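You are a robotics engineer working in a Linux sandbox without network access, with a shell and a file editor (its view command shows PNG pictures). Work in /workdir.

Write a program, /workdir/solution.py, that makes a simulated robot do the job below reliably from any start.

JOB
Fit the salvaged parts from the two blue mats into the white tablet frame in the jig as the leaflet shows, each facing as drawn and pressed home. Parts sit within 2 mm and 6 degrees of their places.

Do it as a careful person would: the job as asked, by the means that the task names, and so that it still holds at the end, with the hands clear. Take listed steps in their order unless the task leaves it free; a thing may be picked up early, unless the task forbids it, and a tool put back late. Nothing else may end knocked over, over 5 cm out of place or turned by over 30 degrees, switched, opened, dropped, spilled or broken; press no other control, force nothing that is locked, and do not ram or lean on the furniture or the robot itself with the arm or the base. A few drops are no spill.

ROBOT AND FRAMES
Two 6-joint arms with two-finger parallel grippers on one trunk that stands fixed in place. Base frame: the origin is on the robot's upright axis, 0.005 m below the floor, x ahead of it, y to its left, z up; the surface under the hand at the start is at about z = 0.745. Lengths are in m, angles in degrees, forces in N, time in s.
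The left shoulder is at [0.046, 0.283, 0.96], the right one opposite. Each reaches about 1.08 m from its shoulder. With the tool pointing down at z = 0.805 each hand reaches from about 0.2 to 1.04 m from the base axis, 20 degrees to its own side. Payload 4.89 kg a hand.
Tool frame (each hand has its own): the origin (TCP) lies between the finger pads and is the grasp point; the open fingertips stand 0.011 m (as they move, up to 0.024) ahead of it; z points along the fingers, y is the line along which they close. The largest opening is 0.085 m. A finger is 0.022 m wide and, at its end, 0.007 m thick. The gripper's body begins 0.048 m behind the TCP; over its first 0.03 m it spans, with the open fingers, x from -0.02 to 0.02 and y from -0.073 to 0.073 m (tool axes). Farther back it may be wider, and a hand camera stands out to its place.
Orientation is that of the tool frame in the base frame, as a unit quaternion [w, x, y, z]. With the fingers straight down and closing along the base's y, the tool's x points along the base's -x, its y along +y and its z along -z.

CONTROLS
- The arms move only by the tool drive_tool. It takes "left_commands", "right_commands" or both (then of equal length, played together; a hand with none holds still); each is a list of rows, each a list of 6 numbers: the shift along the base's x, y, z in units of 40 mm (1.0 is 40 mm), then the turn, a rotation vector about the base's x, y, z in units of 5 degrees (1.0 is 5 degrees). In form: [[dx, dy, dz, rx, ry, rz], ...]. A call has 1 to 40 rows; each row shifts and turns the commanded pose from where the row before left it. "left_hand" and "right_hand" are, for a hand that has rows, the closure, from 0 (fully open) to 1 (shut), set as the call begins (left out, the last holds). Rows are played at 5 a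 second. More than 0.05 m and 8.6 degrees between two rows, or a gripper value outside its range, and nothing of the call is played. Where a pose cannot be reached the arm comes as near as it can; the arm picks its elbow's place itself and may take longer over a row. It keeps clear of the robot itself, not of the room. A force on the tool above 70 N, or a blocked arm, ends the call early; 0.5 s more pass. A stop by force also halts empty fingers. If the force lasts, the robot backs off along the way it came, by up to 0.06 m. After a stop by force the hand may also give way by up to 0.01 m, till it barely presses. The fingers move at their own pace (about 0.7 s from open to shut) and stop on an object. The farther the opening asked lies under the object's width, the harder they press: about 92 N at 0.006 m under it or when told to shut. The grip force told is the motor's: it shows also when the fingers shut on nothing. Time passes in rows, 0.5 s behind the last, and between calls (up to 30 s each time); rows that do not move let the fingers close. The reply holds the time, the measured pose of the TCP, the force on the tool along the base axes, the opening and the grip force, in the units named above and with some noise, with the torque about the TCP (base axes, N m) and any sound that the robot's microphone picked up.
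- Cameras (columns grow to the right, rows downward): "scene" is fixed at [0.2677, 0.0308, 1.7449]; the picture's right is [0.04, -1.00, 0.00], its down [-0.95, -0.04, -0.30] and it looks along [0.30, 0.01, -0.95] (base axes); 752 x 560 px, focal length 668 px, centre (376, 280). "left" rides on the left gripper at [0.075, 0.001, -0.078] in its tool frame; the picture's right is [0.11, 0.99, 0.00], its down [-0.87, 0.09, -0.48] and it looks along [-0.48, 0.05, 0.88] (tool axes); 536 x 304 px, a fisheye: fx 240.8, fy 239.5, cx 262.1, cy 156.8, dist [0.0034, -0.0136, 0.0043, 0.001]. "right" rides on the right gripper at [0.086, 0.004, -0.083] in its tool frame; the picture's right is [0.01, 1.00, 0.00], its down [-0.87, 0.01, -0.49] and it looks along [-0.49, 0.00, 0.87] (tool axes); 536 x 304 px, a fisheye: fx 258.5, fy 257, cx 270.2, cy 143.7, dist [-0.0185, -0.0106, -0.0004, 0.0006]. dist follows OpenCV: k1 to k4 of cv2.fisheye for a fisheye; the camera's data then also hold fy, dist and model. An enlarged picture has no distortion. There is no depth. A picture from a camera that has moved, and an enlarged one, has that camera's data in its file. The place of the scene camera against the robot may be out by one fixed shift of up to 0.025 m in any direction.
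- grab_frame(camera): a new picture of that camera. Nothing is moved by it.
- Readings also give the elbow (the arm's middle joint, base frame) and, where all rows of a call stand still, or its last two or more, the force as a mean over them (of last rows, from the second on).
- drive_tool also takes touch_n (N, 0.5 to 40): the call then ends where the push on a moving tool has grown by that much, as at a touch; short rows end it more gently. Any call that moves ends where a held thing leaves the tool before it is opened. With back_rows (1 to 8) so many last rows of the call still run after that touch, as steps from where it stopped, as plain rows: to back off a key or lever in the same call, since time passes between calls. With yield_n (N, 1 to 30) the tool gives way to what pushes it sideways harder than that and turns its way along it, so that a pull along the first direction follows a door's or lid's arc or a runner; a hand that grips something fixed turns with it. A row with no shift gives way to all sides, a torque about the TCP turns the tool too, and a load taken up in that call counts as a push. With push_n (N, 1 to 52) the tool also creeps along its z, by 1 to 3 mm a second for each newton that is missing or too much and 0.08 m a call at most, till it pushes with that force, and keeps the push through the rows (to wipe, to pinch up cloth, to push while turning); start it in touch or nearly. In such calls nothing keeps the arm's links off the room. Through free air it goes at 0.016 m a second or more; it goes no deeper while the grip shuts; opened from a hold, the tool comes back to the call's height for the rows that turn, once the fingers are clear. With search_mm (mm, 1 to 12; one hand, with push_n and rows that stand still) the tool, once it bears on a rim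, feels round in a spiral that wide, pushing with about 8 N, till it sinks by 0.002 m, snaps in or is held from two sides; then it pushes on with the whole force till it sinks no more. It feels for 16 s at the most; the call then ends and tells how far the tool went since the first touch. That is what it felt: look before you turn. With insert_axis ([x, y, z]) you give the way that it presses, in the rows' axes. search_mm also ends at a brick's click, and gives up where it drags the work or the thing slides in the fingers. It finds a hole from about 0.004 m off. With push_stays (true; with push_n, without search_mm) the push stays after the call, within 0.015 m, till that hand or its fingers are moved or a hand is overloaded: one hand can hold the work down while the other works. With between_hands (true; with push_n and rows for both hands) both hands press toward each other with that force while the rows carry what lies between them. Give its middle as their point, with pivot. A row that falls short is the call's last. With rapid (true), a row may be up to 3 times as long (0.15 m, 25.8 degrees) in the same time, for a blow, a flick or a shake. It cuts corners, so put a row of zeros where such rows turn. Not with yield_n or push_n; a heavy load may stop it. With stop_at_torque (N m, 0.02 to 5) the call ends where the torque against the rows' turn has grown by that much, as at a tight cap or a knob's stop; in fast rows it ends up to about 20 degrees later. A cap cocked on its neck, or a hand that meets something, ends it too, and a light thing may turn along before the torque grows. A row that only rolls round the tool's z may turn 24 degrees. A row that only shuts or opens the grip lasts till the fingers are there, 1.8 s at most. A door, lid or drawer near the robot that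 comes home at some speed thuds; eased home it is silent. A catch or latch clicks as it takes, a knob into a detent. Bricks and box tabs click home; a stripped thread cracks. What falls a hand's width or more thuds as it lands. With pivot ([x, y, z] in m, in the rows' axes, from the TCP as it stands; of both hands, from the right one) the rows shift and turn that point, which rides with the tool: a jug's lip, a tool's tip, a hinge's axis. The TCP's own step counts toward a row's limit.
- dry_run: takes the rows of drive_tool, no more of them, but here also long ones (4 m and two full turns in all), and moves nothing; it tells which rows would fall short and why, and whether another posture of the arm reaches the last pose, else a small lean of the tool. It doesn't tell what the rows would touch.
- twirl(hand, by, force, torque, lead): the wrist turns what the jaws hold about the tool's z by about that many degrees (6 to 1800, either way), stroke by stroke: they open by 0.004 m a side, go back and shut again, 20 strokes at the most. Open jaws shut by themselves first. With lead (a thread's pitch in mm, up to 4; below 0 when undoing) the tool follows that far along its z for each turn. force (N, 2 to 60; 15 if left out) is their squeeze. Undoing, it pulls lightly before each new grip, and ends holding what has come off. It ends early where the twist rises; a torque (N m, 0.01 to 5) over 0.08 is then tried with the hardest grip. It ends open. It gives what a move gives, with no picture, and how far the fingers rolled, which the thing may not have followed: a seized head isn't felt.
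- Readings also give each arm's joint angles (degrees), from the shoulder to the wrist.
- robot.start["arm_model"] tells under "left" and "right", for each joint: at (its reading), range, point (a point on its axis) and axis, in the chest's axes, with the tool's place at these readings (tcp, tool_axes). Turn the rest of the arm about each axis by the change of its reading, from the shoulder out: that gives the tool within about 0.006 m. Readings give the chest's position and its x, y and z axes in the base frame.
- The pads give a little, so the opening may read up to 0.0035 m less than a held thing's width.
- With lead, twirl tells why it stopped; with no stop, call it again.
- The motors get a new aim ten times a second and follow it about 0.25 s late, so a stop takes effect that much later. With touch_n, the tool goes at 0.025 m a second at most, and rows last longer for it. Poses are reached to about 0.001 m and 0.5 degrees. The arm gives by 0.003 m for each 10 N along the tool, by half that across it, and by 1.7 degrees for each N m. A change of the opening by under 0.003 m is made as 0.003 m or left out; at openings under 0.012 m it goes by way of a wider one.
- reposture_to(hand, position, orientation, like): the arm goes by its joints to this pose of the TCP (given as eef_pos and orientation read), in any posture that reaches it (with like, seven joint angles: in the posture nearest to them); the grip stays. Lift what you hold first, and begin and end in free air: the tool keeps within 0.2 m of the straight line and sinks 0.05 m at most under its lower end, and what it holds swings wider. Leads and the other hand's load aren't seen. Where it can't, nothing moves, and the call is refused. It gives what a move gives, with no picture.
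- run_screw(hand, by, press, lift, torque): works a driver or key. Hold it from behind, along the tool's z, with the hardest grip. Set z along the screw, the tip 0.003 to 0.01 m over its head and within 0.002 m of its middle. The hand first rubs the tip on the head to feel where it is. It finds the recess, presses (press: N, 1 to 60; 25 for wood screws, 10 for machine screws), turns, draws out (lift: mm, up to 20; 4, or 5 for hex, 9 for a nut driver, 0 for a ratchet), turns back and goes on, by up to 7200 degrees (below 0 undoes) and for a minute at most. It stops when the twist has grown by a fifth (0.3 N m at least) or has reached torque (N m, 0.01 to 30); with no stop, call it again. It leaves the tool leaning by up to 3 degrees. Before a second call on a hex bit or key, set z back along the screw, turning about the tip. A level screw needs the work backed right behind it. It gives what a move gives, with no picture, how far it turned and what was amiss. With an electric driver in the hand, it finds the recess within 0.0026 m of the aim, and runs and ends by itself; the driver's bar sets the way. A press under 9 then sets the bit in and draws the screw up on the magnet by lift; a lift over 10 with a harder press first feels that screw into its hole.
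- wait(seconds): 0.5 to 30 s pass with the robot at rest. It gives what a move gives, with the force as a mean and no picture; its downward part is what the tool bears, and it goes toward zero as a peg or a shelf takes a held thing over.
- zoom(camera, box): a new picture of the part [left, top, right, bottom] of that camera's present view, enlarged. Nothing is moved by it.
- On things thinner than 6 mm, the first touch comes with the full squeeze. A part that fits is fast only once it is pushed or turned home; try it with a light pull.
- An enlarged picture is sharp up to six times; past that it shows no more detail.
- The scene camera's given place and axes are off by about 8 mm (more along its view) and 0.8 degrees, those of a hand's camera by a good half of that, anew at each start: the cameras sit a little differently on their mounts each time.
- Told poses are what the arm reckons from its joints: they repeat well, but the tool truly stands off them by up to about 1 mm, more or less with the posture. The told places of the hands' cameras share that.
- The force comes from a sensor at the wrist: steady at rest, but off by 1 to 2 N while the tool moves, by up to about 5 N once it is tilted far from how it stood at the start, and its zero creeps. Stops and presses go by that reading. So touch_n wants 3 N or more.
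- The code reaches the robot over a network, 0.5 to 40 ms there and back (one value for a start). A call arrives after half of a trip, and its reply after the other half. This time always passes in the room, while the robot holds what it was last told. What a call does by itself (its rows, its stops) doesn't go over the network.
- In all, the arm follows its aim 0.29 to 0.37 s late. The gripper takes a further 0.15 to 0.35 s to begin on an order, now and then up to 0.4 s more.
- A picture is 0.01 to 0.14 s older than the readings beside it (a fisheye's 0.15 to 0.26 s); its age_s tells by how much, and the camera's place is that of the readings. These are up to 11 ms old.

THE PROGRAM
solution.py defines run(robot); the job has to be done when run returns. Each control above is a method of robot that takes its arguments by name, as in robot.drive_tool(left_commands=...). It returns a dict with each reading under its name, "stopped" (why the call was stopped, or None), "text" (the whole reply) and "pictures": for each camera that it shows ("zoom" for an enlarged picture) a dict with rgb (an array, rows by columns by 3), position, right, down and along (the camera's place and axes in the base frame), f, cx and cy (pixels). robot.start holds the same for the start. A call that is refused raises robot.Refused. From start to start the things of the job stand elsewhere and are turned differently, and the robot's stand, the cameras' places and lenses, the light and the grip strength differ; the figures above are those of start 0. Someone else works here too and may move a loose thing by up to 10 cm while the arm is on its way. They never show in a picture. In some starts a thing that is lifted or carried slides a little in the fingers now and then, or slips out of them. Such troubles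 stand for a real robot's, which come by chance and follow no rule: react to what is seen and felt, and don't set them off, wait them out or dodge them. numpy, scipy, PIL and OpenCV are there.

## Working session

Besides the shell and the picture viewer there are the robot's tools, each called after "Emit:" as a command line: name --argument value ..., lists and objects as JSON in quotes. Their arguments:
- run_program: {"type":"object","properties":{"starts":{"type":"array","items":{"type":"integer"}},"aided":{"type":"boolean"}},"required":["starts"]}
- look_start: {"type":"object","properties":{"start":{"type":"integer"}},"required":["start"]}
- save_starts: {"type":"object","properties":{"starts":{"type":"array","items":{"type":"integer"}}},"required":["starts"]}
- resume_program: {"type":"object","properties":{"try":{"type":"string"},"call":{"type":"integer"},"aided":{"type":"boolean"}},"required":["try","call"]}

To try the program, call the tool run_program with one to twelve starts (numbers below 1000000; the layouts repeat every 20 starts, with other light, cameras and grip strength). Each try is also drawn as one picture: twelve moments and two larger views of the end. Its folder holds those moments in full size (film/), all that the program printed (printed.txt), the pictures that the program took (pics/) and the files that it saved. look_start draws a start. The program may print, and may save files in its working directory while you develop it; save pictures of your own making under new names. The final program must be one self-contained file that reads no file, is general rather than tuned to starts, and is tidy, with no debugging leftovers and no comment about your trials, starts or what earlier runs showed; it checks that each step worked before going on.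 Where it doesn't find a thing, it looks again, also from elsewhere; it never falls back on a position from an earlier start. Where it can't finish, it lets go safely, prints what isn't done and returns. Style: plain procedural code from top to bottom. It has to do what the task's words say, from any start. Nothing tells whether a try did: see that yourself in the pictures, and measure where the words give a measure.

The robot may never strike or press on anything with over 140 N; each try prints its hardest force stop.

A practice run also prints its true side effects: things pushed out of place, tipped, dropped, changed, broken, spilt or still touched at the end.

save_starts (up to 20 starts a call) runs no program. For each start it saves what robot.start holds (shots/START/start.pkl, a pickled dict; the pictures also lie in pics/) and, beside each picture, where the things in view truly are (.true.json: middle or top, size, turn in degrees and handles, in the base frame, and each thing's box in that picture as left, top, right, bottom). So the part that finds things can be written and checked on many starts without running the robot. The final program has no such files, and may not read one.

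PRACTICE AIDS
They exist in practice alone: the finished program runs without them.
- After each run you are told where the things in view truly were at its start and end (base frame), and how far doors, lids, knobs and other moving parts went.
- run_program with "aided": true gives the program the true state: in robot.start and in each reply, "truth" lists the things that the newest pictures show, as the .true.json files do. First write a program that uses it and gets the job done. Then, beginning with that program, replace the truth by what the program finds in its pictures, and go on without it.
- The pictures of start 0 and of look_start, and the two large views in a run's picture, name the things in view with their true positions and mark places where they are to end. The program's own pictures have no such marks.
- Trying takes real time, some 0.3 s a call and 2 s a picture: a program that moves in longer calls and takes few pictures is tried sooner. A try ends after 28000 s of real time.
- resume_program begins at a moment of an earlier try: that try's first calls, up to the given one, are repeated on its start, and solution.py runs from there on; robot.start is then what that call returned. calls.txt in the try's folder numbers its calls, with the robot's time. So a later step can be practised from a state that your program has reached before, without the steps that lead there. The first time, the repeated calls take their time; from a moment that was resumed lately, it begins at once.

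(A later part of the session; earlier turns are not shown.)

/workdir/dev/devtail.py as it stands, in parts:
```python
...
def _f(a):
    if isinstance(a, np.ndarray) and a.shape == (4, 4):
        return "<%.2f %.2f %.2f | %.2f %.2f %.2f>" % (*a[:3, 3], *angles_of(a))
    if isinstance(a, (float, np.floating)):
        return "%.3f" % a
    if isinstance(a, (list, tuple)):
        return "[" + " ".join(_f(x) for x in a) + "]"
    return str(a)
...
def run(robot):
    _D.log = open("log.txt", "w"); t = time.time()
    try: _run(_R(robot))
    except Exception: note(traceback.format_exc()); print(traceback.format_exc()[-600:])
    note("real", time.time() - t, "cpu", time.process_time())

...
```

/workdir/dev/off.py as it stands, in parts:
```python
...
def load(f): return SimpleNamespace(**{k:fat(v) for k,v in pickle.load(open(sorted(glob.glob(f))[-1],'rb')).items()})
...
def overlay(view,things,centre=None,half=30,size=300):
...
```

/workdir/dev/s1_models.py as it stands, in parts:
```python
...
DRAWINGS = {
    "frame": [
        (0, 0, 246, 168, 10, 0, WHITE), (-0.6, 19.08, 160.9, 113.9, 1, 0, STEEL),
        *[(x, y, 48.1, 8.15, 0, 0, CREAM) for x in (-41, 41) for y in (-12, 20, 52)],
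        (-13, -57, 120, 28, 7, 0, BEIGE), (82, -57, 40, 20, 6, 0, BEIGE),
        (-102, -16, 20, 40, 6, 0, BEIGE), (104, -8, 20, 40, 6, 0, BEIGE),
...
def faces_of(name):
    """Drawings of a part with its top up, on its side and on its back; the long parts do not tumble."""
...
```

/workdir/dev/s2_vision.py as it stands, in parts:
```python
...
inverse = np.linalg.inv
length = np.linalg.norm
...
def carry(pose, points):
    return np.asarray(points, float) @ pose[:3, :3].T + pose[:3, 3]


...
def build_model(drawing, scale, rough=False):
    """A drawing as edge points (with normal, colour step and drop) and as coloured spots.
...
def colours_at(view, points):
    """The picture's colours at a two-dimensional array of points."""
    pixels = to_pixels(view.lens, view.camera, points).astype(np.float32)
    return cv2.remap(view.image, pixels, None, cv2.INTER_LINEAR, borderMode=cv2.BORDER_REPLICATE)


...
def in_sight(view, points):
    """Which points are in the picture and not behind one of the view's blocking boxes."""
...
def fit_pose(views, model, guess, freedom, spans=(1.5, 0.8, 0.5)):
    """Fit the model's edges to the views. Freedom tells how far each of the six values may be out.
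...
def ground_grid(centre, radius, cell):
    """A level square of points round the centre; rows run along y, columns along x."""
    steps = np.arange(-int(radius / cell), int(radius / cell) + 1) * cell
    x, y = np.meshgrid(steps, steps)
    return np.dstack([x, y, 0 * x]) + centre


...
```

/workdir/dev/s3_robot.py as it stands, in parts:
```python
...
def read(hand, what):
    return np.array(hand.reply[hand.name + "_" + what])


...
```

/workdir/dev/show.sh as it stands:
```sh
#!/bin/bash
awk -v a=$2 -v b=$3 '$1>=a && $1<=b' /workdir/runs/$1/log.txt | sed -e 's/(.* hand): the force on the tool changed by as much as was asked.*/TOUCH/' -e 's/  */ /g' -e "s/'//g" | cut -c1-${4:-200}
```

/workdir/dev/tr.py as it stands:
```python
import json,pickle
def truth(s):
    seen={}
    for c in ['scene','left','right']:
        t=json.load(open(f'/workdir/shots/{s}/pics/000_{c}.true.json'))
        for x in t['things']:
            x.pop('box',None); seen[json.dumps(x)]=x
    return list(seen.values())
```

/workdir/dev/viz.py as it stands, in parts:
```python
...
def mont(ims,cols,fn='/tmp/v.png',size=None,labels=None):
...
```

```bash
cd /workdir/dev && python3 sm.py ../runs/022_start105 ../runs/022_start108 | sed -e 's/ c[0-9]* / /g; s/ c[0-9]* / /g; s/ e0:0//g' | cut -c1-170 | awk '/^ *[0-9]+ [a-z][a-z]/{n=0} {n++; if(n<=7)print}'; python3 sm.py ../runs/022_start111 | sed -e 's/ c[0-9]* / /g; s/ c[0-9]* / /g; s/ e0:0//g' | cut -c1-170 | head -14
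```

```text
../runs/022_start105
spot:flex 0.557 spot:headphone 0.396 e0:92 e0:87 
  55 chargi l g16/3.8 DROP c60 e0:79 e0:78 e0:77 e0:79 e1:32 e1:28 e1:31 e1:25 e1:31 e1:29 {0° -264,-144,-7 e1} 
    96 l0>seat(0,0,90,0 c11) g15/3.0 L2.6 *snap P43 
 133 main   l g19/3.9 DROP c51 e0:85 e0:88 {4° -267,-117,-2 e1} 
    158 l0>seat(-51,0,180,0 c5) g0/4.0 w-3.3 MISS c52 e0:85 e0:89 {4° -267,-117,-2 e1} 
    179 l0>seat(-51,0,180,0 c13) g0/4.6 w-3.3 MISS c54 e0:86 e0:88 {4° -268,-116,-2 e0} 
    200 l0>seat(-51,0,180,0 c20) g0/4.1 w-3.3 MISS c54 e0:85 e0:87 {4° -268,-116,-2 e0} 
    221 l0>seat(12,-0,180,0 c24) g19/3.8 L4.5 *snap P29 
 261 square r g15/2.9 DROP c45 e0:97 e0:98 {180° 62,-30,3 e1} 
    290 l0>seat(-0,-7,90,25 c16) q0.50 g14/-2.6 L0.2 STOP@320 P51 P54 e2:98 e2:97 {180° -12,-55,4 e1} 
    352 l2>bay(0,0,0,0 c17) g1/0.1 w-3.9 MISS c95 e1:0 e1:0 e1:0 e1:0 e1:0 S0.50 e0:44 e0:45 S0.83 e0:43 e0:40 S0.43 e0:55 e0:55 S0.54 e0:64 e0:54 S0.55 e0:55 e0:55 S0.47
    516 r0>seat(-0,-2,90,25 c120) q0.57 q0.55 g0/-9.0 w-2.7 MISS c98 e1:0 e1:0 e1:0 e1:0 e1:0 S0.49 e0:50 e0:46 S0.44 e0:51 e0:42 S0.67 e0:57 e0:50 S0.47 e0:55 e0:63 {180
    577 l0>seat(0,0,0,0 c13) q0.33 q0.40 g0/-7.0 w-2.7 MISS c98 e1:0 e1:0 e1:0 e1:0 e1:0 S0.55 e0:56 e0:52 S0.54 e0:61 e0:46 S0.61 e0:43 e0:46 S0.54 e0:57 e0:46 S0.57 e0:
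 789 long   r g20/2.4 DROP c72 e0:1 e0:96 e0:79 e1:33 e1:39 e0:11 {0° -7,-52,7 e1} 
    826 l0>seat(-17,0,0,25 c22) g22/0.1 F0.99(0.6,2.4,-0.1) L3.7 P52 STOP@876 P51 STOP@887 e2:91 e2:94 {4° -49,-55,7 e1} 
    892 l2>bay(-7,0,0,25 c33) t2.0 g14/0.8 e2:94 e2:86 {0° -1,13,3 e1} 
    915 TIP2 g20/-1.0 e0:97 e0:96 {12° -11,12,3 e1} 
    940 l0>seat(0,0,90,0 c12) g20/3.5 L3.5 *snap P14 
 977 flex   r g16/4.2 DROP c26 e0:92 e0:76 e0:80 e0:77 e0:90 e0:78 e0:89 e0:74 {13° 228,-100,-4 e1} 
    1018 r0>seat(-1,0,0,25 c15) q0.49 g31/4.3 L6.8 *snap P13 
1054 headph r g48/3.8 DROP c42 e1:84 e1:83 {90° -44,-56,11 e0} 
    1084 l1>bay(0,0,0,0 c13) g26/6.2 e1:90 e1:91 {90° 0,15,8 e0} 
    1103 TIP1 g18/10.9 e2:87 e2:88 {0° 2,18,6 e0} 
    1124 TIP2 g30/1.7 w2.1 e0:47 e0:91 {0° 17,24,3 e1} 
    1149 l0>seat(0,0,180,0 c7) t3.0 g0/2.1 w-1.3 MISS c70 e0:55 e0:82 {0° 21,21,3 e0} 
    1172 l0>seat(0,0,180,0 c10) t2.3 g0/2.8 w-1.3 MISS c60 e0:89 e0:90 {0° 21,22,3 e0} 
    1197 l0>bay(0,0,-90,0 c15) g15/2.7 e2:92 e2:92 {0° 0,15,6 e0} 
1509 side   l q0.13 GONE c15 e0:80 e0:62 e1:36 e1:29 e0:44 e0:35 e1:95 e1:87 {90° -248,-139,-7 e1} 
    1536 l1>bay(6,0,0,0 c15) g24/4.2 e0:98 e1:98 {90° 1,14,4 e1} 
    1555 TIP1 g14/6.3 e0:98 e0:97 {0° 2,15,5 e1} 
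    1580 l0>seat(0,0,90,0 c6) g28/3.5 DROP c32 e0:24 e1:98 e1:98 {90° -10,12,2 e0} 
    1603 TIP1 t-5.9 g14/4.1 e0:98 e0:93 {180° -1,16,5 e0} 
    1628 l0>seat(0,0,90,0 c6) g32/4.1 L3.0 P20 P52 P50 e1:91 e1:91 {90° -123,44,0 e6} 
    1694 l1>bay(-0,0,0,0 c14) g0/1.6 w-1.2 MISS c63 e2:23 e1:91 e1:91 {90° -123,44,0 e5} 
1926 camera r g16/4.4 DROP c61 e2:93 e2:95 {180° 339,-116,-7 e1} 
    1951 r2>bay(0,0,0,0 c12) g16/3.9 e2:97 e2:81 {180° 1,16,5 e0} 
    1975 l2>bay(0,0,0,0 c11) g16/4.5 e2:97 e2:94 {180° -1,15,5 e1} 
    1998 l2>bay(0,0,0,0 c11) t1.6 g15/4.3 e2:96 e2:68 c79 e0:8 e2:95 e2:71 e2:21 e2:94 e2:79 e0:7 {180° 1,14,5 e1} 
    2043 l2>bay(0,0,0,0 c11) g16/4.6 e2:97 e2:77 c75 e0:2 e2:86 e2:79 e1:32 e2:97 e2:77 e0:6 {180° 0,14,5 e1} 
    2091 l2>bay(0,0,0,0 c11) g16/4.2 e2:97 e2:74 c78 e0:9 e2:97 e2:73 e0:8 {180° -0,13,5 e0} 
    2135 TIP2 g16/2.2 e1:96 e1:96 {90° -0,10,7 e1} 
2221 aerial r g20/2.8 DROP c76 e2:89 e2:90 {180° 336,-22,-8 e1} 
    2246 r2>bay(-0,-2,-90,0 c14) g16/2.6 e2:89 e2:82 {180° -1,16,4 e0} 
    2266 TIP2 g20/-0.2 e1:84 e1:80 {90° 0,14,8 e1} 
    2291 TIP1 g15/14.7 e0:34 e1:81 {14° 21,10,3 e4} 
    2312 TIP1 g18/5.7 e1:88 e1:76 c90 e1:88 e1:72 {90° 9,17,8 e1} 
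    2353 TIP1 g13/15.3 c49 e1:87 e1:84 {90° 38,12,5 e0} 
    2382 l1>bay(0,0,0,0 c12) g35/11.0 e1:83 e1:86 {90° 0,15,8 e0} 
2460 buzzer r g16/4.8 DROP c100 e2:95 e2:95 {180° 242,-68,-7 e2} 
    2489 r2>bay(0,0,0,0 c12) g16/3.5 e2:93 e2:94 {180° -0,16,5 e1} 
    2513 l2>bay(0,0,0,0 c11) g16/4.9 e2:93 e2:94 {180° 1,15,5 e0} 
    2536 l2>bay(0,0,0,0 c11) g16/4.3 e2:93 e2:94 {180° 1,15,5 e1} 
    2559 l2>bay(0,0,0,0 c11) g15/4.6 e2:93 e2:94 {180° 1,16,5 e1} 
    2582 l2>bay(0,0,0,0 c11) g16/4.7 e2:93 e2:94 {180° -0,14,5 e1} 
    2605 l2>bay(0,0,0,0 c11) g15/4.4 e2:93 e2:94 {180° -0,16,5 e0} 
2881 narrow r g20/3.6 DROP c53 e0:86 e0:84 {0° 159,56,-12 e1} 
    2906 r0>seat(0,0,180,0 c26) g46/3.0 L0.9 *snap P14 
2943 speake l g19/3.8 DROP c71 e0:97 e0:97 {0° -176,-62,-10 e0} 
    2968 l0>seat(0,0,0,0 c6) g18/5.3 L2.5 P52 flat0.1 
3019 speake r g18/3.5 DROP c76 e0:97 e0:97 {0° 237,37,-1 e1} 
    3044 r0>seat(0,0,0,0 c6) g19/3.2 L0.4 P52 flat0.1 
3095 batter l g14/3.7 DROP c62 e0:94 e0:94 {3° -347,11,2 e0} 
    3120 l0>seat(0,0,90,0 c8) g15/3.9 h0.8(-0.8,1.4) L2.4 P53 flat0.3 
3170 batter l g20/4.5 DROP c66 e0:72 e0:79 e0:70 e0:81 {13° -120,21,6 e0} 
    3203 l0>seat(0,22,90,25 c17) q0.57 g8/0.2 h0.5(0.0,-0.8) s0.5(-0.1,-0.9) L6.5 R[-2.4 0.6 -1] e0:84 e0:84 {3° 38,20,3 e1} 
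    3229 l0>seat(0,21,90,0 c13) g6/1.9 w-4.5 MISS c56 e0:83 e0:84 {3° 39,20,3 e0} 
    3250 l0>seat(-0,-32,90,0 c15) g3/1.7 w-3.7 MISS c55 e0:82 e0:84 {3° 41,19,3 e1} 
    3271 l0>seat(0,1,90,25 c17) g1/-2.6 w-3.3 MISS c69 e0:83 e0:85 {3° 43,19,3 e0} 
    3292 l0>seat(0,21,90,0 c20) g0/2.0 w-2.8 MISS c61 e0:82 e0:83 {3° 44,19,3 e1} 
    3313 l0>seat(-0,-32,90,0 c21) g18/3.7 F1.00(3.4,0.1,-0.3) L2.9 P50 flat3.0 P55 flat2.9 e0:84 e0:83 {3° 39,20,3 e1} 
  57 chargi r g18/3.7 DROP c54 e0:79 e0:64 e0:8 e0:9 e0:83 e0:66 e0:11 {19° -50,-93,2 e1} 
    98 r0>seat(-0,-16,90,25 c20) q0.49 g19/-0.4 h0.5(-0.4,0.7) L3.6 *snap P44 
 137 main   l g17/3.6 DROP c44 e0:86 e0:89 {7° -178,-60,-1 e0} 
    162 l0>seat(-51,0,180,0 c8) q0.52 g0/4.2 w-2.9 MISS c45 e0:86 e0:89 {7° -178,-60,-1 e0} 
    183 l0>seat(-51,0,180,0 c15) q0.54 g0/4.1 w-2.9 MISS c42 e0:85 e0:89 {7° -178,-60,-1 e0} 
    204 r0>seat(0,0,180,0 c23) g18/5.0 L3.3 *snap P32 
 244 square r g18/2.7 DROP c70 e0:97 e0:97 {0° 231,12,-9 e1} 
    269 r0>seat(0,0,180,0 c12) g18/1.7 L1.3 *snap P31 
 304 long   r g18/2.8 DROP c32 S0.69 e0:56 e0:48 S0.60 e0:35 e0:56 S0.61 e0:52 e0:46 S0.78 e0:42 e0:49 S0.28 S0.70 e0:47 e0:56 S0.69 e0:55 e0:50 S0.68 e0:38 e0:49 S0.76 e
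    487 l0>seat(0,0,90,0 c18) q0.48 g1/-0.6 w-3.4 MISS c44 S0.92 e0:64 e0:62 S0.77 e0:57 e0:58 S0.70 e0:80 e0:79 {11° 25,-31,3 e130} 
    540 r0>seat(7,-0,180,25 c18) q0.55 g0/-4.8 w-3.0 MISS c34 S0.81 e0:80 e0:80 {11° 25,-31,3 e130} 
    572 r0>seat(13,-0,180,25 c22) q0.55 g0/-6.2 w-3.0 MISS c91 e1:49 e1:82 {11° 25,-31,3 e136} 
    595 r1>bay(0,0,90,0 c12) q0.35 g1/21.2 w-3.0 MISS c44 S0.70 e0:57 e0:43 S0.61 e0:46 e0:55 S0.68 e0:52 e0:42 S0.69 e0:59 e0:60 S0.69 e0:46 e0:56 S0.28 S0.72 e0:80 e0:7
    679 r0>seat(7,-0,180,25 c23) q0.57 g0/-4.7 w-3.4 MISS c33 e0:97 e0:78 {11° 25,-31,3 e1} 
    704 r0>bay(0,13,90,0 c23) g18/0.3 e0:90 e0:94 {0° -0,16,1 e1} 
 763 flex   r g18/4.7 DROP c100 e0:9 e0:8 e0:8 S0.77 e0:68 e0:71 {19° 143,-48,-2 e0} 
    803 r0>seat(5,-0,180,25 c14) q0.58 q0.30 g0/-10.0 w-1.8 MISS c100 e0:2 S0.64 e0:65 e0:58 S0.74 e0:66 e0:56 S0.86 e0:67 e0:72 {19° 143,-48,-2 e1} 
    853 r0>seat(15,-0,180,25 c16) q0.49 g1/-0.2 w-1.5 MISS c64 e0:20 e0:76 e0:68 e0:69 e0:78 {18° 144,-48,-2 e0} 
    880 r0>seat(10,-0,180,25 c20) q0.46 g0/-5.9 w-1.5 MISS c86 e0:22 e1:31 S0.72 e0:72 e0:77 {18° 144,-48,-2 e0} 
    914 r0>seat(19,-0,180,25 c23) q0.48 g17/0.1 L2.1 *snap P2 
 944 headph r q0.62 g24/3.5 DROP c46 e0:95 e0:94 {0° 175,-76,-7 e1} 
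    969 r0>seat(0,0,0,0 c7) g24/3.2 *snap L-0.0 
 999 side   r g35/4.0 DROP c70 e0:98 e0:98 {0° -217,-124,-7 e1} 
    1022 r0>seat(-0,-7,90,25 c12) g35/-2.2 L4.0 *snap P12 
1051 camera r g20/4.2 DROP c73 e0:92 e0:94 {0° 166,7,-7 e1} 
    1076 r0>seat(0,0,180,0 c8) g19/6.5 L2.2 *snap P14 
1108 aerial r g18/3.1 DROP c56 e0:94 e0:94 {0° 298,15,-8 e1} 
    1133 r0>seat(10,-0,180,25 c14) g12/-1.0 L1.4 *snap P21 
1166 buzzer r t1.6 g13/4.3 DROP c100 S0.42 e0:26 S0.40 e0:26 S0.38 e0:26 S0.29 S0.31 e0:26 S0.21 S0.15 S0.34 e0:52 e0:38 S0.28 S0.00 S0.37 e0:26 S0.33 e0:27 S0.27 S0.26 S
    1319 r2>bay(0,0,0,0 c12) g13/4.4 SLIP c100 S0.45 e0:26 S0.44 e0:26 S0.42 e0:26 S0.31 e0:26 S0.33 e0:27 S0.21 S0.17 S0.31 e0:56 e0:60 S0.28 S0.00 S0.38 e0:27 S0.37 e0:
1478 narrow r g18/4.2 DROP c56 e0:91 e0:86 {0° 246,84,-8 e0} 
    1503 r0>seat(0,0,90,0 c13) g18/3.3 L1.8 *snap P11 
1539 speake r g18/3.8 DROP c66 e0:98 e0:98 {0° -59,-1,3 e1} 
    1564 r0>seat(0,0,180,0 c8) g17/3.1 L1.3 P52 flat0.0 
1615 speake r g18/3.4 DROP c75 e0:88 e0:78 e0:79 e0:78 {14° -287,-120,-1 e0} 
    1652 r0>seat(7,-0,180,25 c12) g18/2.3 F0.00(0.0,0.0,0.0) FA h0.5(0.4,0.1) L5.4 R[0.8 0.2 3] P51 flat2.1 R[0.6 -1.3 2] e0:97 e0:97 {3° 103,-8,4 e1} 
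    1706 r0>seat(0,0,180,0 c7) g1/1.6 w-2.5 MISS c67 e0:98 e0:98 {6° 103,-7,4 e0} 
    1729 r0>seat(0,0,180,0 c13) g18/3.3 SLIP c100 S0.96 e0:98 e0:97 {1° 100,-8,3 e1} 
    1772 r0>seat(0,0,180,0 c12) g18/3.3 F0.23(0.9,2.6,0.3) FA L0.6 P52 flat0.0 
1826 batter l g18/3.1 DROP c43 e0:94 e0:94 {0° -325,58,-0 e1} 
    1851 l0>seat(0,0,90,0 c12) g18/3.2 L0.2 P53 flat0.3 
1901 batter l g18/4.3 DROP c74 e0:93 e0:94 {1° -104,36,8 e0} 
    1931 r0>seat(0,0,90,0 c8) g18/3.3 SLIP c78 e0:23 e0:40 e0:28 e0:93 e0:92 {5° -5,23,6 e0} 
    1963 r0>seat(0,0,90,0 c10) t1.5 g1/4.2 w-2.1 MISS c79 e0:26 e0:34 e0:25 e0:91 e0:93 {5° -4,24,6 e1} 
    1992 r0>seat(-0,-11,90,0 c17) g0/3.4 w-2.5 MISS c85 e0:25 e0:26 e0:31 e0:20 e0:33 e0:33 {0° -40,20,2 e53} 
    2026 r0>seat(0,0,90,0 c10) q0.29 GONE c79 e0:22 e0:53 e0:30 e0:92 e0:93 {5° -3,24,5 e0} 
    2046 r0>seat(0,0,90,0 c20) g0/2.5 w-2.5 MISS c81 e0:94 e0:94 {4° 6,24,5 e0} 
    2073 r0>seat(0,0,90,0 c22) g0/2.0 w-3.6 MISS c81 e0:93 e0:93 {4° 10,25,5 e1} 
../runs/022_start111

  51 chargi l g15/4.0 DROP c100 e0:13 S0.18 S0.14 S0.12 S0.23 S0.25 S0.77 e0:82 e0:80 {0° 6,-68,2 e0} 
    118 l0>seat(-0,-16,90,25 c20) g14/-1.5 L1.9 *snap P27 
 152 main   l g15/3.7 DROP c61 e0:86 e0:86 {6° -293,-39,-1 e1} 
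    177 l0>seat(-52,0,0,0 c5) g0/4.2 w-3.1 MISS c60 e0:86 e0:86 {6° -295,-40,-1 e1} 
    198 l0>seat(-52,0,0,0 c11) g0/3.7 w-3.1 MISS c78 e0:3 e0:82 e0:80 {6° -295,-40,-1 e0} 
    227 l0>seat(-52,0,0,0 c18) g0/4.4 w-3.1 MISS c57 e0:86 e0:81 {6° -295,-40,-1 e0} 
    248 l0>seat(0,0,0,0 c21) g16/3.2 L5.3 *snap P17 
 286 square r g11/9.2 DROP c62 e1:94 e1:95 {74° 146,-15,-5 e3} 
    312 l1>bay(0,0,0,0 c15) g63/12.2 e1:93 e1:96 {90° 2,15,9 e0} 
    331 TIP1 g16/17.9 e0:98 e0:98 {180° 7,16,1 e1} 
    352 l0>seat(0,0,0,0 c12) g1/0.3 w-3.1 MISS c50 e0:98 e0:98 {180° 6,19,1 e0} 
    377 l0>seat(0,0,0,0 c12) g13/2.2 MISS c64 e0:98 e0:98 {180° 7,20,1 e0} 
```

```bash
cd /workdir/dev && ./show.sh 022_start100 621 641 150; grep -h -B2 "passed its limit\|blocked" ../runs/022_start1*/log.txt | grep -v ERR | sed 's/  */ /g' | cut -c1-170
```

```text
621 1120 . l 3 {left_hand: 0.87} [692.5 4.5 800.5] [ 0.7 -0.2 0. ] w 11.6 g 0 
622 1121 . l 1 {left_hand: 0.87} [692.5 4.5 800.5] [0.5 0.3 0.1] w 11.6 g 0 
623 1125 . l 17 {touch_n: 4} [692.2 4. 783.8] [ 1.2 -0.1 -0.3] w 11.6 g 0 
624 1127 . l 1 {left_hand: 0.97} [692.2 4.1 783.8] [ 1. -0.3 -0.2] w 4.1 g 61 
624 1127 grip -0.014 60.8 depth 3.863 [ 1. -0.3 -0.2] <-0.31 -0.00 -25.29 | -90.00 0.00 0.00>
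625 1128 . l 6 [692. 4.2 791.5] [ 0.8 -0.1 -0.3] w 4.1 g 61 
626 1129 . l 1 [692.3 4. 807.5] [ 0.8 0.3 -0.7] w 4.1 g 61 
627 1132 . l 8 [727.1 122.4 807. ] [ 0.8 -0.8 -0.4] w 4.1 g 61 
628 1132 frame 0.993 <-0.26 0.66 -0.04 | 0.38 0.02 -0.07>
629 1133 . l 4 [727. 122.7 793.5] [ 0.4 -0.8 -0.1] w 4.1 g 60 
630 1133 frame 0.992 <-0.01 0.08 0.17 | -0.00 -0.01 0.04>
631 1134 . l 3 [727.8 121.5 791.6] [ 0. -0.5 -0.3] w 4.1 g 61 
632 1137 . l 11 {touch_n: 4} [728. 122.2 787.1] [ 0.5 -0.5 0.4] w 4.1 g 61 stopped in row 8 TOUCH
632 1137 landed <0.32 0.40 3.42 | 0.15 -0.12 0.08> tips 4.845 [ 0.5 -0.5 0.4] False
633 1140 . l 14 {push_n: 4} [726. 122.6 784.1] [-3.9 0.7 4.7] w 4.1 g 61 heard: snap
633 1140 pressed [-3.9 0.7 4.7] True [0. 0. 0.]
634 1142 . l 5 [727.2 122.4 784.1] [ 0.4 -0.9 0.3] w 4.1 g 61 
635 1143 . l 1 {left_hand: 0.9} [727.3 122.4 784. ] [ 0.8 -0.6 -0.2] w 8.1 g 0 heard: pop
636 1144 . l 2 [727.6 122.4 812.3] [ 0.3 -0.7 -0.3] w 8.1 g 0 
637 1146 . l 5 {left_hand: 0.0} [766.5 115.9 826.8] [ 0.2 -0.3 -0.8] w 85.3 g 0 
638 1146 frame 0.998 <0.14 -0.28 -0.05 | 0.08 -0.00 0.01>
639 1146 see 0.869 <-0.08 -0.27 1.74 | -179.97 -0.01 -0.10>
639 1146 released <-0.11 -0.15 -0.00 | 0.03 0.01 0.10>
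640 1150 . l 16 [401.5 503. 944.8] [ 0.7 -0.7 -0.6] w 85.3 g 0 
641 1154 . r 15 {right_hand: 0.0} [ 662.1 -118. 1098.8] [-1.1 0.1 0.6] w 85.3 g 0 
318 589 . l 4 {'push_n': 14} [502.4 56.2 785.2] [-2.1 -0.8 14.4] w 0.0 g 67 
319 591 . l 4 {'push_n': 20} [500.6 56.7 785.3] [-4.3 3. 19.5] w 0.0 g 68 
320 592 . l 4 {'push_n': 26} [500.5 56.8 786. ] [0.9 0.4 1.3] w 0.0 g 62 stops so far: 1, the hardest at 70 N / stopped in row 2 (left hand): the force on the tool passed
--
874 1812 top 3.741 False
875 1815 . l 14 {'push_n': 5} [505. 94.2 788.5] [-0.9 0.4 5.5] w 0.0 g 68 stops so far: 1, the hardest at 70 N
876 1817 . l 14 {'push_n': 5} [507.1 93.7 788.8] [0.1 0.5 1.3] w 0.0 g 66 stops so far: 2, the hardest at 70 N / stopped in row 7 (left hand): the force on the tool passe
--
886 1832 . l 4 {'push_n': 52} [506.7 93.3 788. ] [ 2.3 -1.3 51.1] w 0.0 g 69 stops so far: 2, the hardest at 70 N
886 1832 pressed [ 2.3 -1.3 51.1] False [-5. 2. 0.]
887 1833 . l 5 [506. 93.4 788.9] [-1.6 0.2 5.2] w 0.0 g 64 stops so far: 3, the hardest at 96 N / stopped in row 5 (left hand): the force on the tool passed its limit at 
--
1307 2886 . l 9 {'left_hand': 0.0} [824.6 40.9 930.3] [ 0.5 -0.1 3.5] w 85.3 g 0 left hand out of reach, approached as far as the arm can: row 4 (row 4: joint 3 at its en
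1308 2886 examine 0 0.607 <908.74 39.08 746.82 | 85.78 0.32 0.48>
1309 2889 . l 10 {'left_hand': 0.0} [900.2 55.8 838.1] [1.1 0. 2.9] w 85.3 g 0 stops so far: 1, the hardest at 70 N / stopped in row 9 (left hand): the force on the tool 
--
1260 3137 . l 6 [697.6 130.4 781.4] [10.7 -1.2 -0.9] w 1.6 g 62 
1261 3138 . l 1 [695.9 130. 794.7] [ 7.4 -1.1 -0.4] w 1.6 g 62 
1262 3139 . l 15 [688.6 130.9 811.2] [-0.4 -0.5 -0.8] w 0.0 g 50 stops so far: 1, the hardest at 82 N / stopped in row 6 (left hand): the force on the tool passed its lim
```

```bash
cd /workdir/dev && cat > a.py <<'E'
from off import *
ims=[]
for pat in ('022_start100/k00*change_charg*','022_start108/k0*change_long*','022_start111/k00*change_charg*'):
    f=sorted(glob.glob('../runs/'+pat))[0]; d=load(f); before,after=d.views
    print(f,before.image.shape,before.lens['f'],_f(inverse(before.camera)@after.camera) if 0 else (inverse(before.camera)@after.camera)[:3,3])
    grid = ground_grid((d.home + d.frame)[:3, 3] / 2, 330, 1)[:,110:-110]
    seen = in_sight(before, grid) & in_sight(after, grid)
    old, new = (cv2.GaussianBlur(np.log(colours_at(view, grid) + 25), (0, 0), 0.7) for view in (before, after))
    new -= np.median((new - old)[seen], axis=0)
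    change = length(new - np.clip(new, cv2.erode(old, None), cv2.dilate(old, None)), axis=2)
    ims+=[x.swapaxes(0,1)[::-1,::-1] for x in (colours_at(before,grid)*seen[...,None],colours_at(after,grid)*seen[...,None],change*seen*800)]
mont(ims,3,size=(520,350))
E
python3 a.py
```

```text
../runs/022_start100/k0073_change_charging_board.pkl (539, 982, 3) 703.7 [ 1.09 -0.49  0.44]
../runs/022_start108/k0325_change_long_shield_can.pkl (540, 976, 3) 758.4 [ 1.2  -0.86  0.02]
../runs/022_start111/k0074_change_charging_board.pkl (915, 1093, 3) 645.8 [-1.08  0.29 -0.95]
```

View /tmp/v.png

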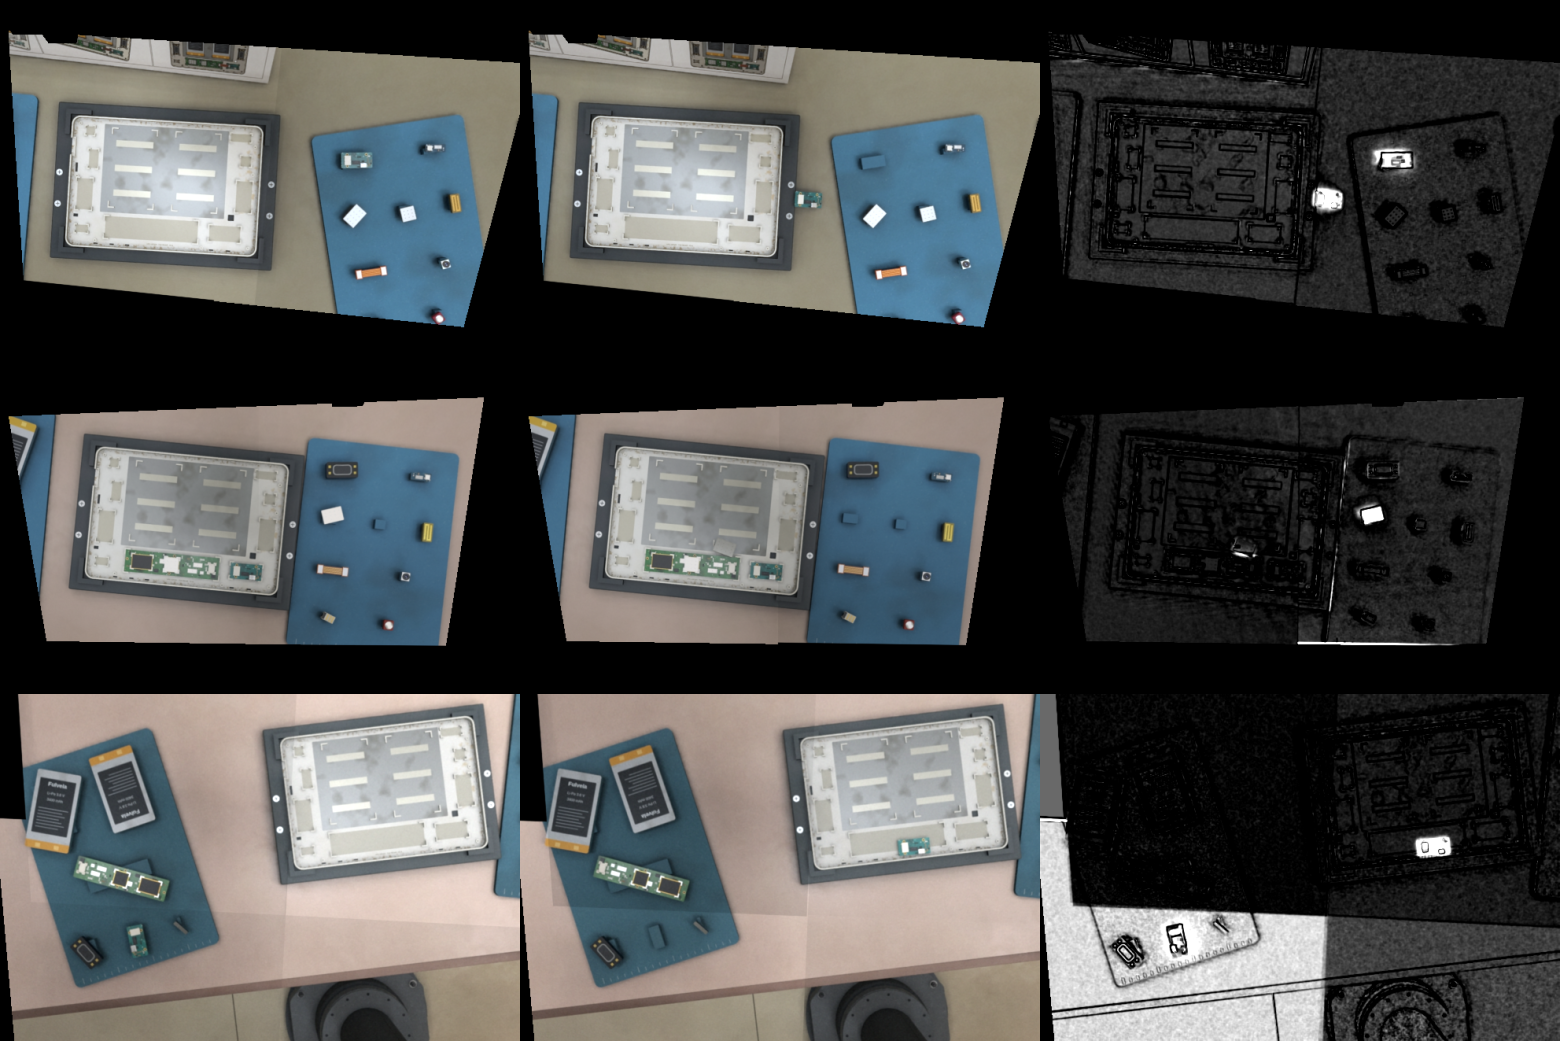

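```bash
cd /workdir/dev && cat > a.py <<'E'
from off import *
ims=[];lb=[]
def add(run,pat,lo,hi,n,half=14):
    fs=[f for f in sorted(glob.glob('../runs/%s/k*%s*'%(run,pat))) if lo<=int(f.split('/k')[1][:4])<=hi and ('_see_' in f or '_examine_' in f)][:n]
    for f in fs:
        d=load(f); nm=f.split('_',3)[3][:-4].replace('_',' ')
        m=build_model(faces_of(nm)[d.face],d.scale,d.face>0)
        ims.append(overlay(d.views[0],[],centre=carry(d.pose,(0,0,m.height)),half=half,size=150)); lb.append(run[-3:]+f.split('/k')[1][:8]+str(d.face))
add('022_start102','jack',420,436,5); add('022_start105','jack',1118,1150,5)
add('022_start105','square',255,300,5,18); add('022_start100','square',230,295,5,18)
add('022_start102','long',230,280,5,18);add('022_start108','long',300,310,2,18);add('022_start108','long',700,708,3,18)
add('022_start111','long',0,9999,2,18);add('022_start111','square',280,290,2,18);add('022_start105','long',780,795,2,18);add('022_start100','long',290,320,4,18)
mont(ims,10,labels=lb)
E
python3 a.py
```

```text
(no output)
```

View /tmp/v.png

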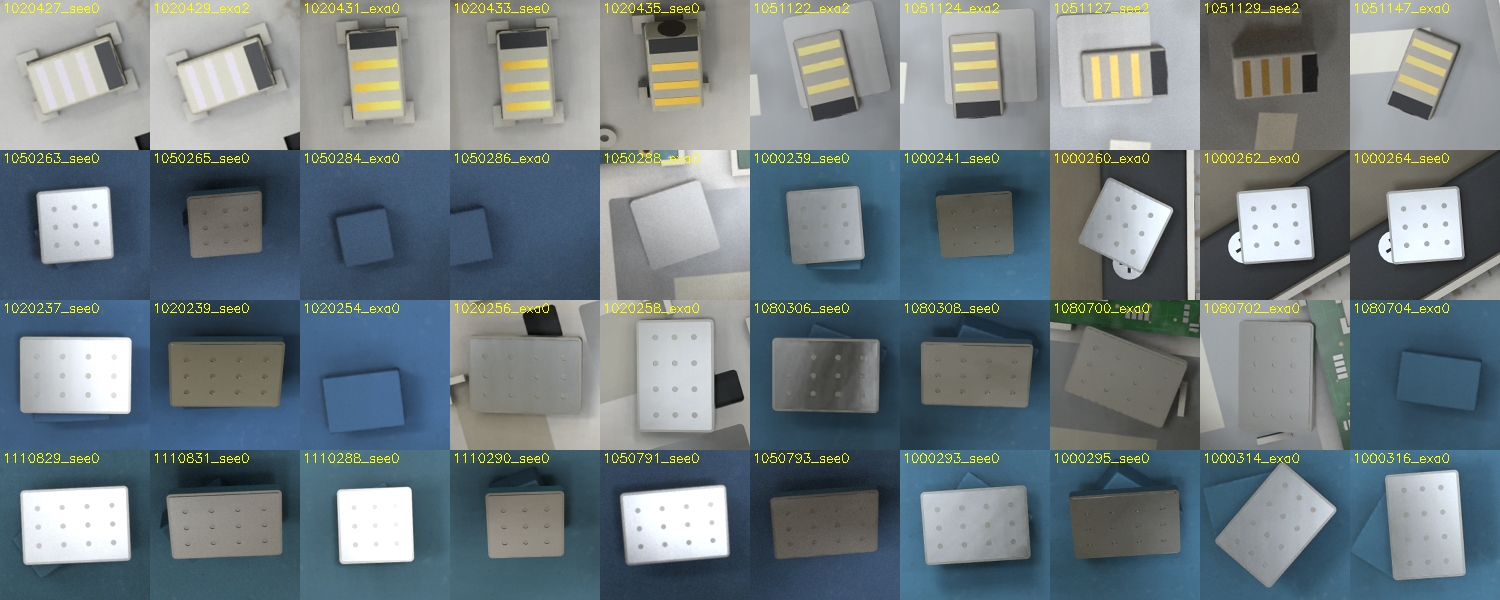

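```bash
cd /workdir/dev && ./show.sh 022_start102 496 507 130; cat > a.py <<'E'
from off import *
def dimple(view, model, pose):
    grey = colours_at(view, carry(pose, ground_grid((0, 0, model.height), model.size.min() / 3, 0.15))).mean(axis=2)
    marks = np.abs(cv2.GaussianBlur(grey, (0, 0), 1.2) - cv2.GaussianBlur(grey, (0, 0), 2.4))[4:-4,4:-4]
    return np.percentile(marks, 99) / (np.median(marks) + 0.02)
out={0:[],2:[]}
for f in sorted(glob.glob('../runs/021_*/k*_face[02]*can*.pkl')):
    d=load(f); n=f.split('_face')[1][2:-4].replace('_',' '); fc=int(f.split('_face')[1][0])
    m=build_model(DRAWINGS[n],d.scale); out[fc].append('/'.join('%.1f'%dimple(v,m,d.pose) for v in d.views))
print(out)
for run in ('022_start105','022_start108','022_start111','017_start47'):
  o=[]
  for f in sorted(glob.glob('../runs/%s/k*_see_*can*.pkl'%run))[:26]:
    d=load(f); n=f.split('_see_')[1][:-4].replace('_',' ')
    if getattr(d,'face',0)==1: continue
    m=build_model(DRAWINGS[n],d.scale)
    if fit_pose(d.views,m,d.pose,(1,1,1,1,1,1),(0.6,))[1]>0.65: o.append('%s:%.1f'%(f.split('/k')[1][1:4],dimple(d.views[0],m,d.pose)))
  print(run,*o)
E
python3 a.py
```

```text
496 869 . l 3 {left_hand: 1.0} [505.8 84.7 790.2] [-1.4 -1.2 -0.3] w 0.0 g 62 
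497 870 . l 1 {left_hand: 1.0} [505.8 84.7 790.2] [-1.1 -1. -0.2] w 0.0 g 61 
498 873 . l 14 {touch_n: 4} [505.5 85. 781.2] [-0.7 -1.1 0.3] w 0.0 g 70 heard: snap / stopped in row 12 TOUCH
498 873 touched -1.080
499 874 . l 1 [505.3 85. 791.1] [-0.7 -0.6 0. ] w 0.0 g 62 
500 875 . l 3 {left_hand: 0.8} [506.7 85.5 795.2] [-0.4 -0.6 -0.5] w 16.8 g 0 
501 876 . l 1 {left_hand: 0.8} [506.7 85.4 795.1] [-0.5 -0.7 -0.7] w 16.8 g 0 
502 880 . l 17 {touch_n: 4} [506.9 85.7 778.3] [-1.3 -0.6 0.2] w 16.8 g 0 
503 881 . l 1 {left_hand: 0.91} [506.9 85.7 778.3] [-1.3 -0.6 0.1] w 9.6 g 46 
503 881 grip -0.156 45.9 depth 3.203 [-1.3 -0.6 0.1] <0.07 -0.00 -25.69 | 0.00 0.00 0.00>
504 883 . l 6 [507.2 85.6 786.1] [-0.9 -0.5 -2.3] w 9.6 g 46 
505 884 . l 1 [506.7 86. 800.5] [-0.9 -0.9 -1.8] w 9.6 g 46 
506 885 . l 3 [506.6 86. 801.8] [-1.1 -1.5 -1.6] w 9.6 g 46 
507 885 frame 0.142 <-0.41 -0.02 0.19 | 0.29 0.13 0.02>
{0: ['43.5/14.8', '13.5/13.3', '110.2/27.2', '23.2/28.6', '29.8/24.6', '78.4/26.1'], 2: ['3.8/3.6', '3.6/3.2', '3.9/3.5']}
022_start105 263:21.9 265:12.9 293:3.5 313:3.3 331:3.5 354:3.4 356:2.9 518:9.7 520:17.0 791:28.6 793:7.0 829:23.8 831:125.2 853:71.1 871:74.0 894:19.6 896:105.0 918:24.2 920:13.6 942:36.1 944:10.2 966:96.5
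022_start108 246:9.0 248:22.6 271:14.3 273:19.2 291:24.0 306:14.3 308:18.1 489:78.1 542:20.0 574:21.8 681:19.9 683:15.2 706:11.1 708:36.0 725:41.2 727:79.9 749:23.3
022_start111 288:42.6 290:32.9 354:4.0 356:3.3 379:3.4 381:3.7 405:4.3 407:3.7 430:3.6 432:3.5 455:4.3 457:3.3 481:3.9 483:3.5 506:4.3 508:3.4 531:3.8 533:3.9 556:6.4 558:3.6 581:3.9 583:3.6
017_start47 124:10.8 126:58.9 148:4.3 150:3.3 152:3.6 174:3.9 192:3.8 211:3.4 213:3.0 225:3.5 227:3.3 241:3.3 243:3.0 255:3.4 257:3.2 269:3.4 271:3.3
```

```bash
cd /workdir/dev && ./show.sh 022_start111 356 362 130; ./show.sh 022_start111 382 390 130; cat > a.py <<'E'
import re,glob,numpy as np
np.set_printoptions(precision=1,suppress=True)
from collections import defaultdict
R=defaultdict(list)
for f in glob.glob('../runs/022_start10*/log.txt'):
    L=open(f).read().split('\n'); F=lambda l:np.array([float(x) for x in re.findall(r'\[([^\]]*)\]',l)[1].split()])
    for i,l in enumerate(L):
        w=l.split()
        if len(w)>3 and w[2]=='=====': n=w[3]
        if len(w)>3 and w[2]=='grip' and L[i+1].split()[2:5:2]==['.','6']:
            R[n].append(F(L[i+1])-F(L[i-3]))
for n,v in R.items():
    v=np.array(v); print(n,len(v),'z',np.percentile(v[:,2],[0,10,50,100]),'xy',np.percentile(np.hypot(v[:,0],v[:,1]),[50,90,100]))
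E
python3 a.py
```

```text
356 701 see 0.876 <-0.30 -0.20 -0.12 | -0.01 0.02 0.14>
356 701 seen <630.70 153.07 745.94 | -71.71 0.00 0.00> moved <0.71 0.18 -0.84 | -0.04 0.00 0.00>
357 703 . l 3 {left_hand: 1.0} [630.7 152.4 780.1] [ 0. -0.2 0.5] w 0.0 g 55 
358 704 . l 1 {left_hand: 1.0} [630.8 152.4 780.2] [ 0.1 -0.2 0.3] w 0.0 g 55 
359 707 . l 14 {touch_n: 4} [630.7 152.2 772.2] [ 0.1 -0.5 0.9] w 0.0 g 59 stopped in row 12 TOUCH
359 707 touched -0.012
360 708 . l 1 [630.5 152.3 782. ] [-0.4 -0.5 -0.2] w 0.0 g 55 
361 709 . l 3 {left_hand: 0.71} [630.8 153.3 788.2] [-0.1 -0.8 -0.4] w 24.8 g 0 
362 710 . l 1 {left_hand: 0.71} [630.8 153.3 788.2] [ 0.1 -0.8 -0.6] w 24.8 g 0 
382 752 . l 3 {left_hand: 1.0} [633.7 154.8 780.4] [ 0. -0.4 0.1] w 0.0 g 52 
383 753 . l 1 {left_hand: 1.0} [633.7 154.8 780.4] [-0.1 -0.2 0.1] w 0.0 g 52 
384 756 . l 14 {touch_n: 4} [633.5 154.9 772.1] [-0.7 -0.7 1.6] w 0.0 g 59 stopped in row 12 TOUCH
384 756 touched -0.656
385 757 . l 1 [633.5 154.8 781.8] [-0.3 -0.2 -0.8] w 0.0 g 52 
386 758 . l 3 {left_hand: 0.71} [633.4 155.1 788.9] [ 0. -0.2 -0.8] w 24.8 g 0 
387 759 . l 1 {left_hand: 0.71} [633.4 155.1 788.9] [ 0.3 -0.3 -0.8] w 24.8 g 0 
388 764 . l 20 {touch_n: 4} [633.6 155.1 769.7] [ 0. -0.3 0.6] w 24.8 g 0 
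389 765 . l 1 {left_hand: 0.82} [633.6 155.2 770.1] [-1.2 0.4 3.6] w 17.6 g 13 
389 765 grip -0.344 12.6 depth 2.247 [-1.2 0.4 3.6] <-0.53 -0.00 -23.55 | 0.00 0.00 0.00>
390 766 . l 6 [633.6 155. 776.1] [-0.2 -0.4 -0.6] w 13.1 g 0 stopped in row 4 (left hand): the held thing left the tool; the comma
390 766 ERR the fingers did not get the square shield can
charging 8 z [-1.  -0.7 -0.2  0.6] xy [0.4 0.5 0.5]
main 8 z [-1.  -0.8 -0.6 -0.1] xy [0.6 0.9 1.2]
square 8 z [-0.7 -0.5 -0.3  0.3] xy [0.4 0.6 0.9]
long 12 z [-0.1 -0.1  0.1  0.4] xy [0.5 0.9 1. ]
flex 9 z [-0.5 -0.4  0.2  0.5] xy [0.4 0.9 1. ]
headphone 36 z [-1.8 -1.4 -0.6  0.5] xy [0.6 0.9 1.2]
side 14 z [-1.2 -0.7 -0.4  0.3] xy [0.4 0.7 0.9]
camera 13 z [-0.6 -0.4  0.   0.4] xy [0.4 0.7 1.4]
aerial 18 z [-0.9 -0.7 -0.2  0.3] xy [0.4 1.1 1.3]
buzzer 42 z [-1.9 -0.7 -0.2  0.7] xy [0.5 0.9 1.5]
narrow 10 z [-0.6 -0.3 -0.1  0.3] xy [0.6 0.9 1.1]
speaker 21 z [-1.1 -0.9 -0.1  0.5] xy [0.4 0.7 1.2]
battery 20 z [-1.9 -1.3 -0.6  0.2] xy [0.5 0.8 1.2]
```

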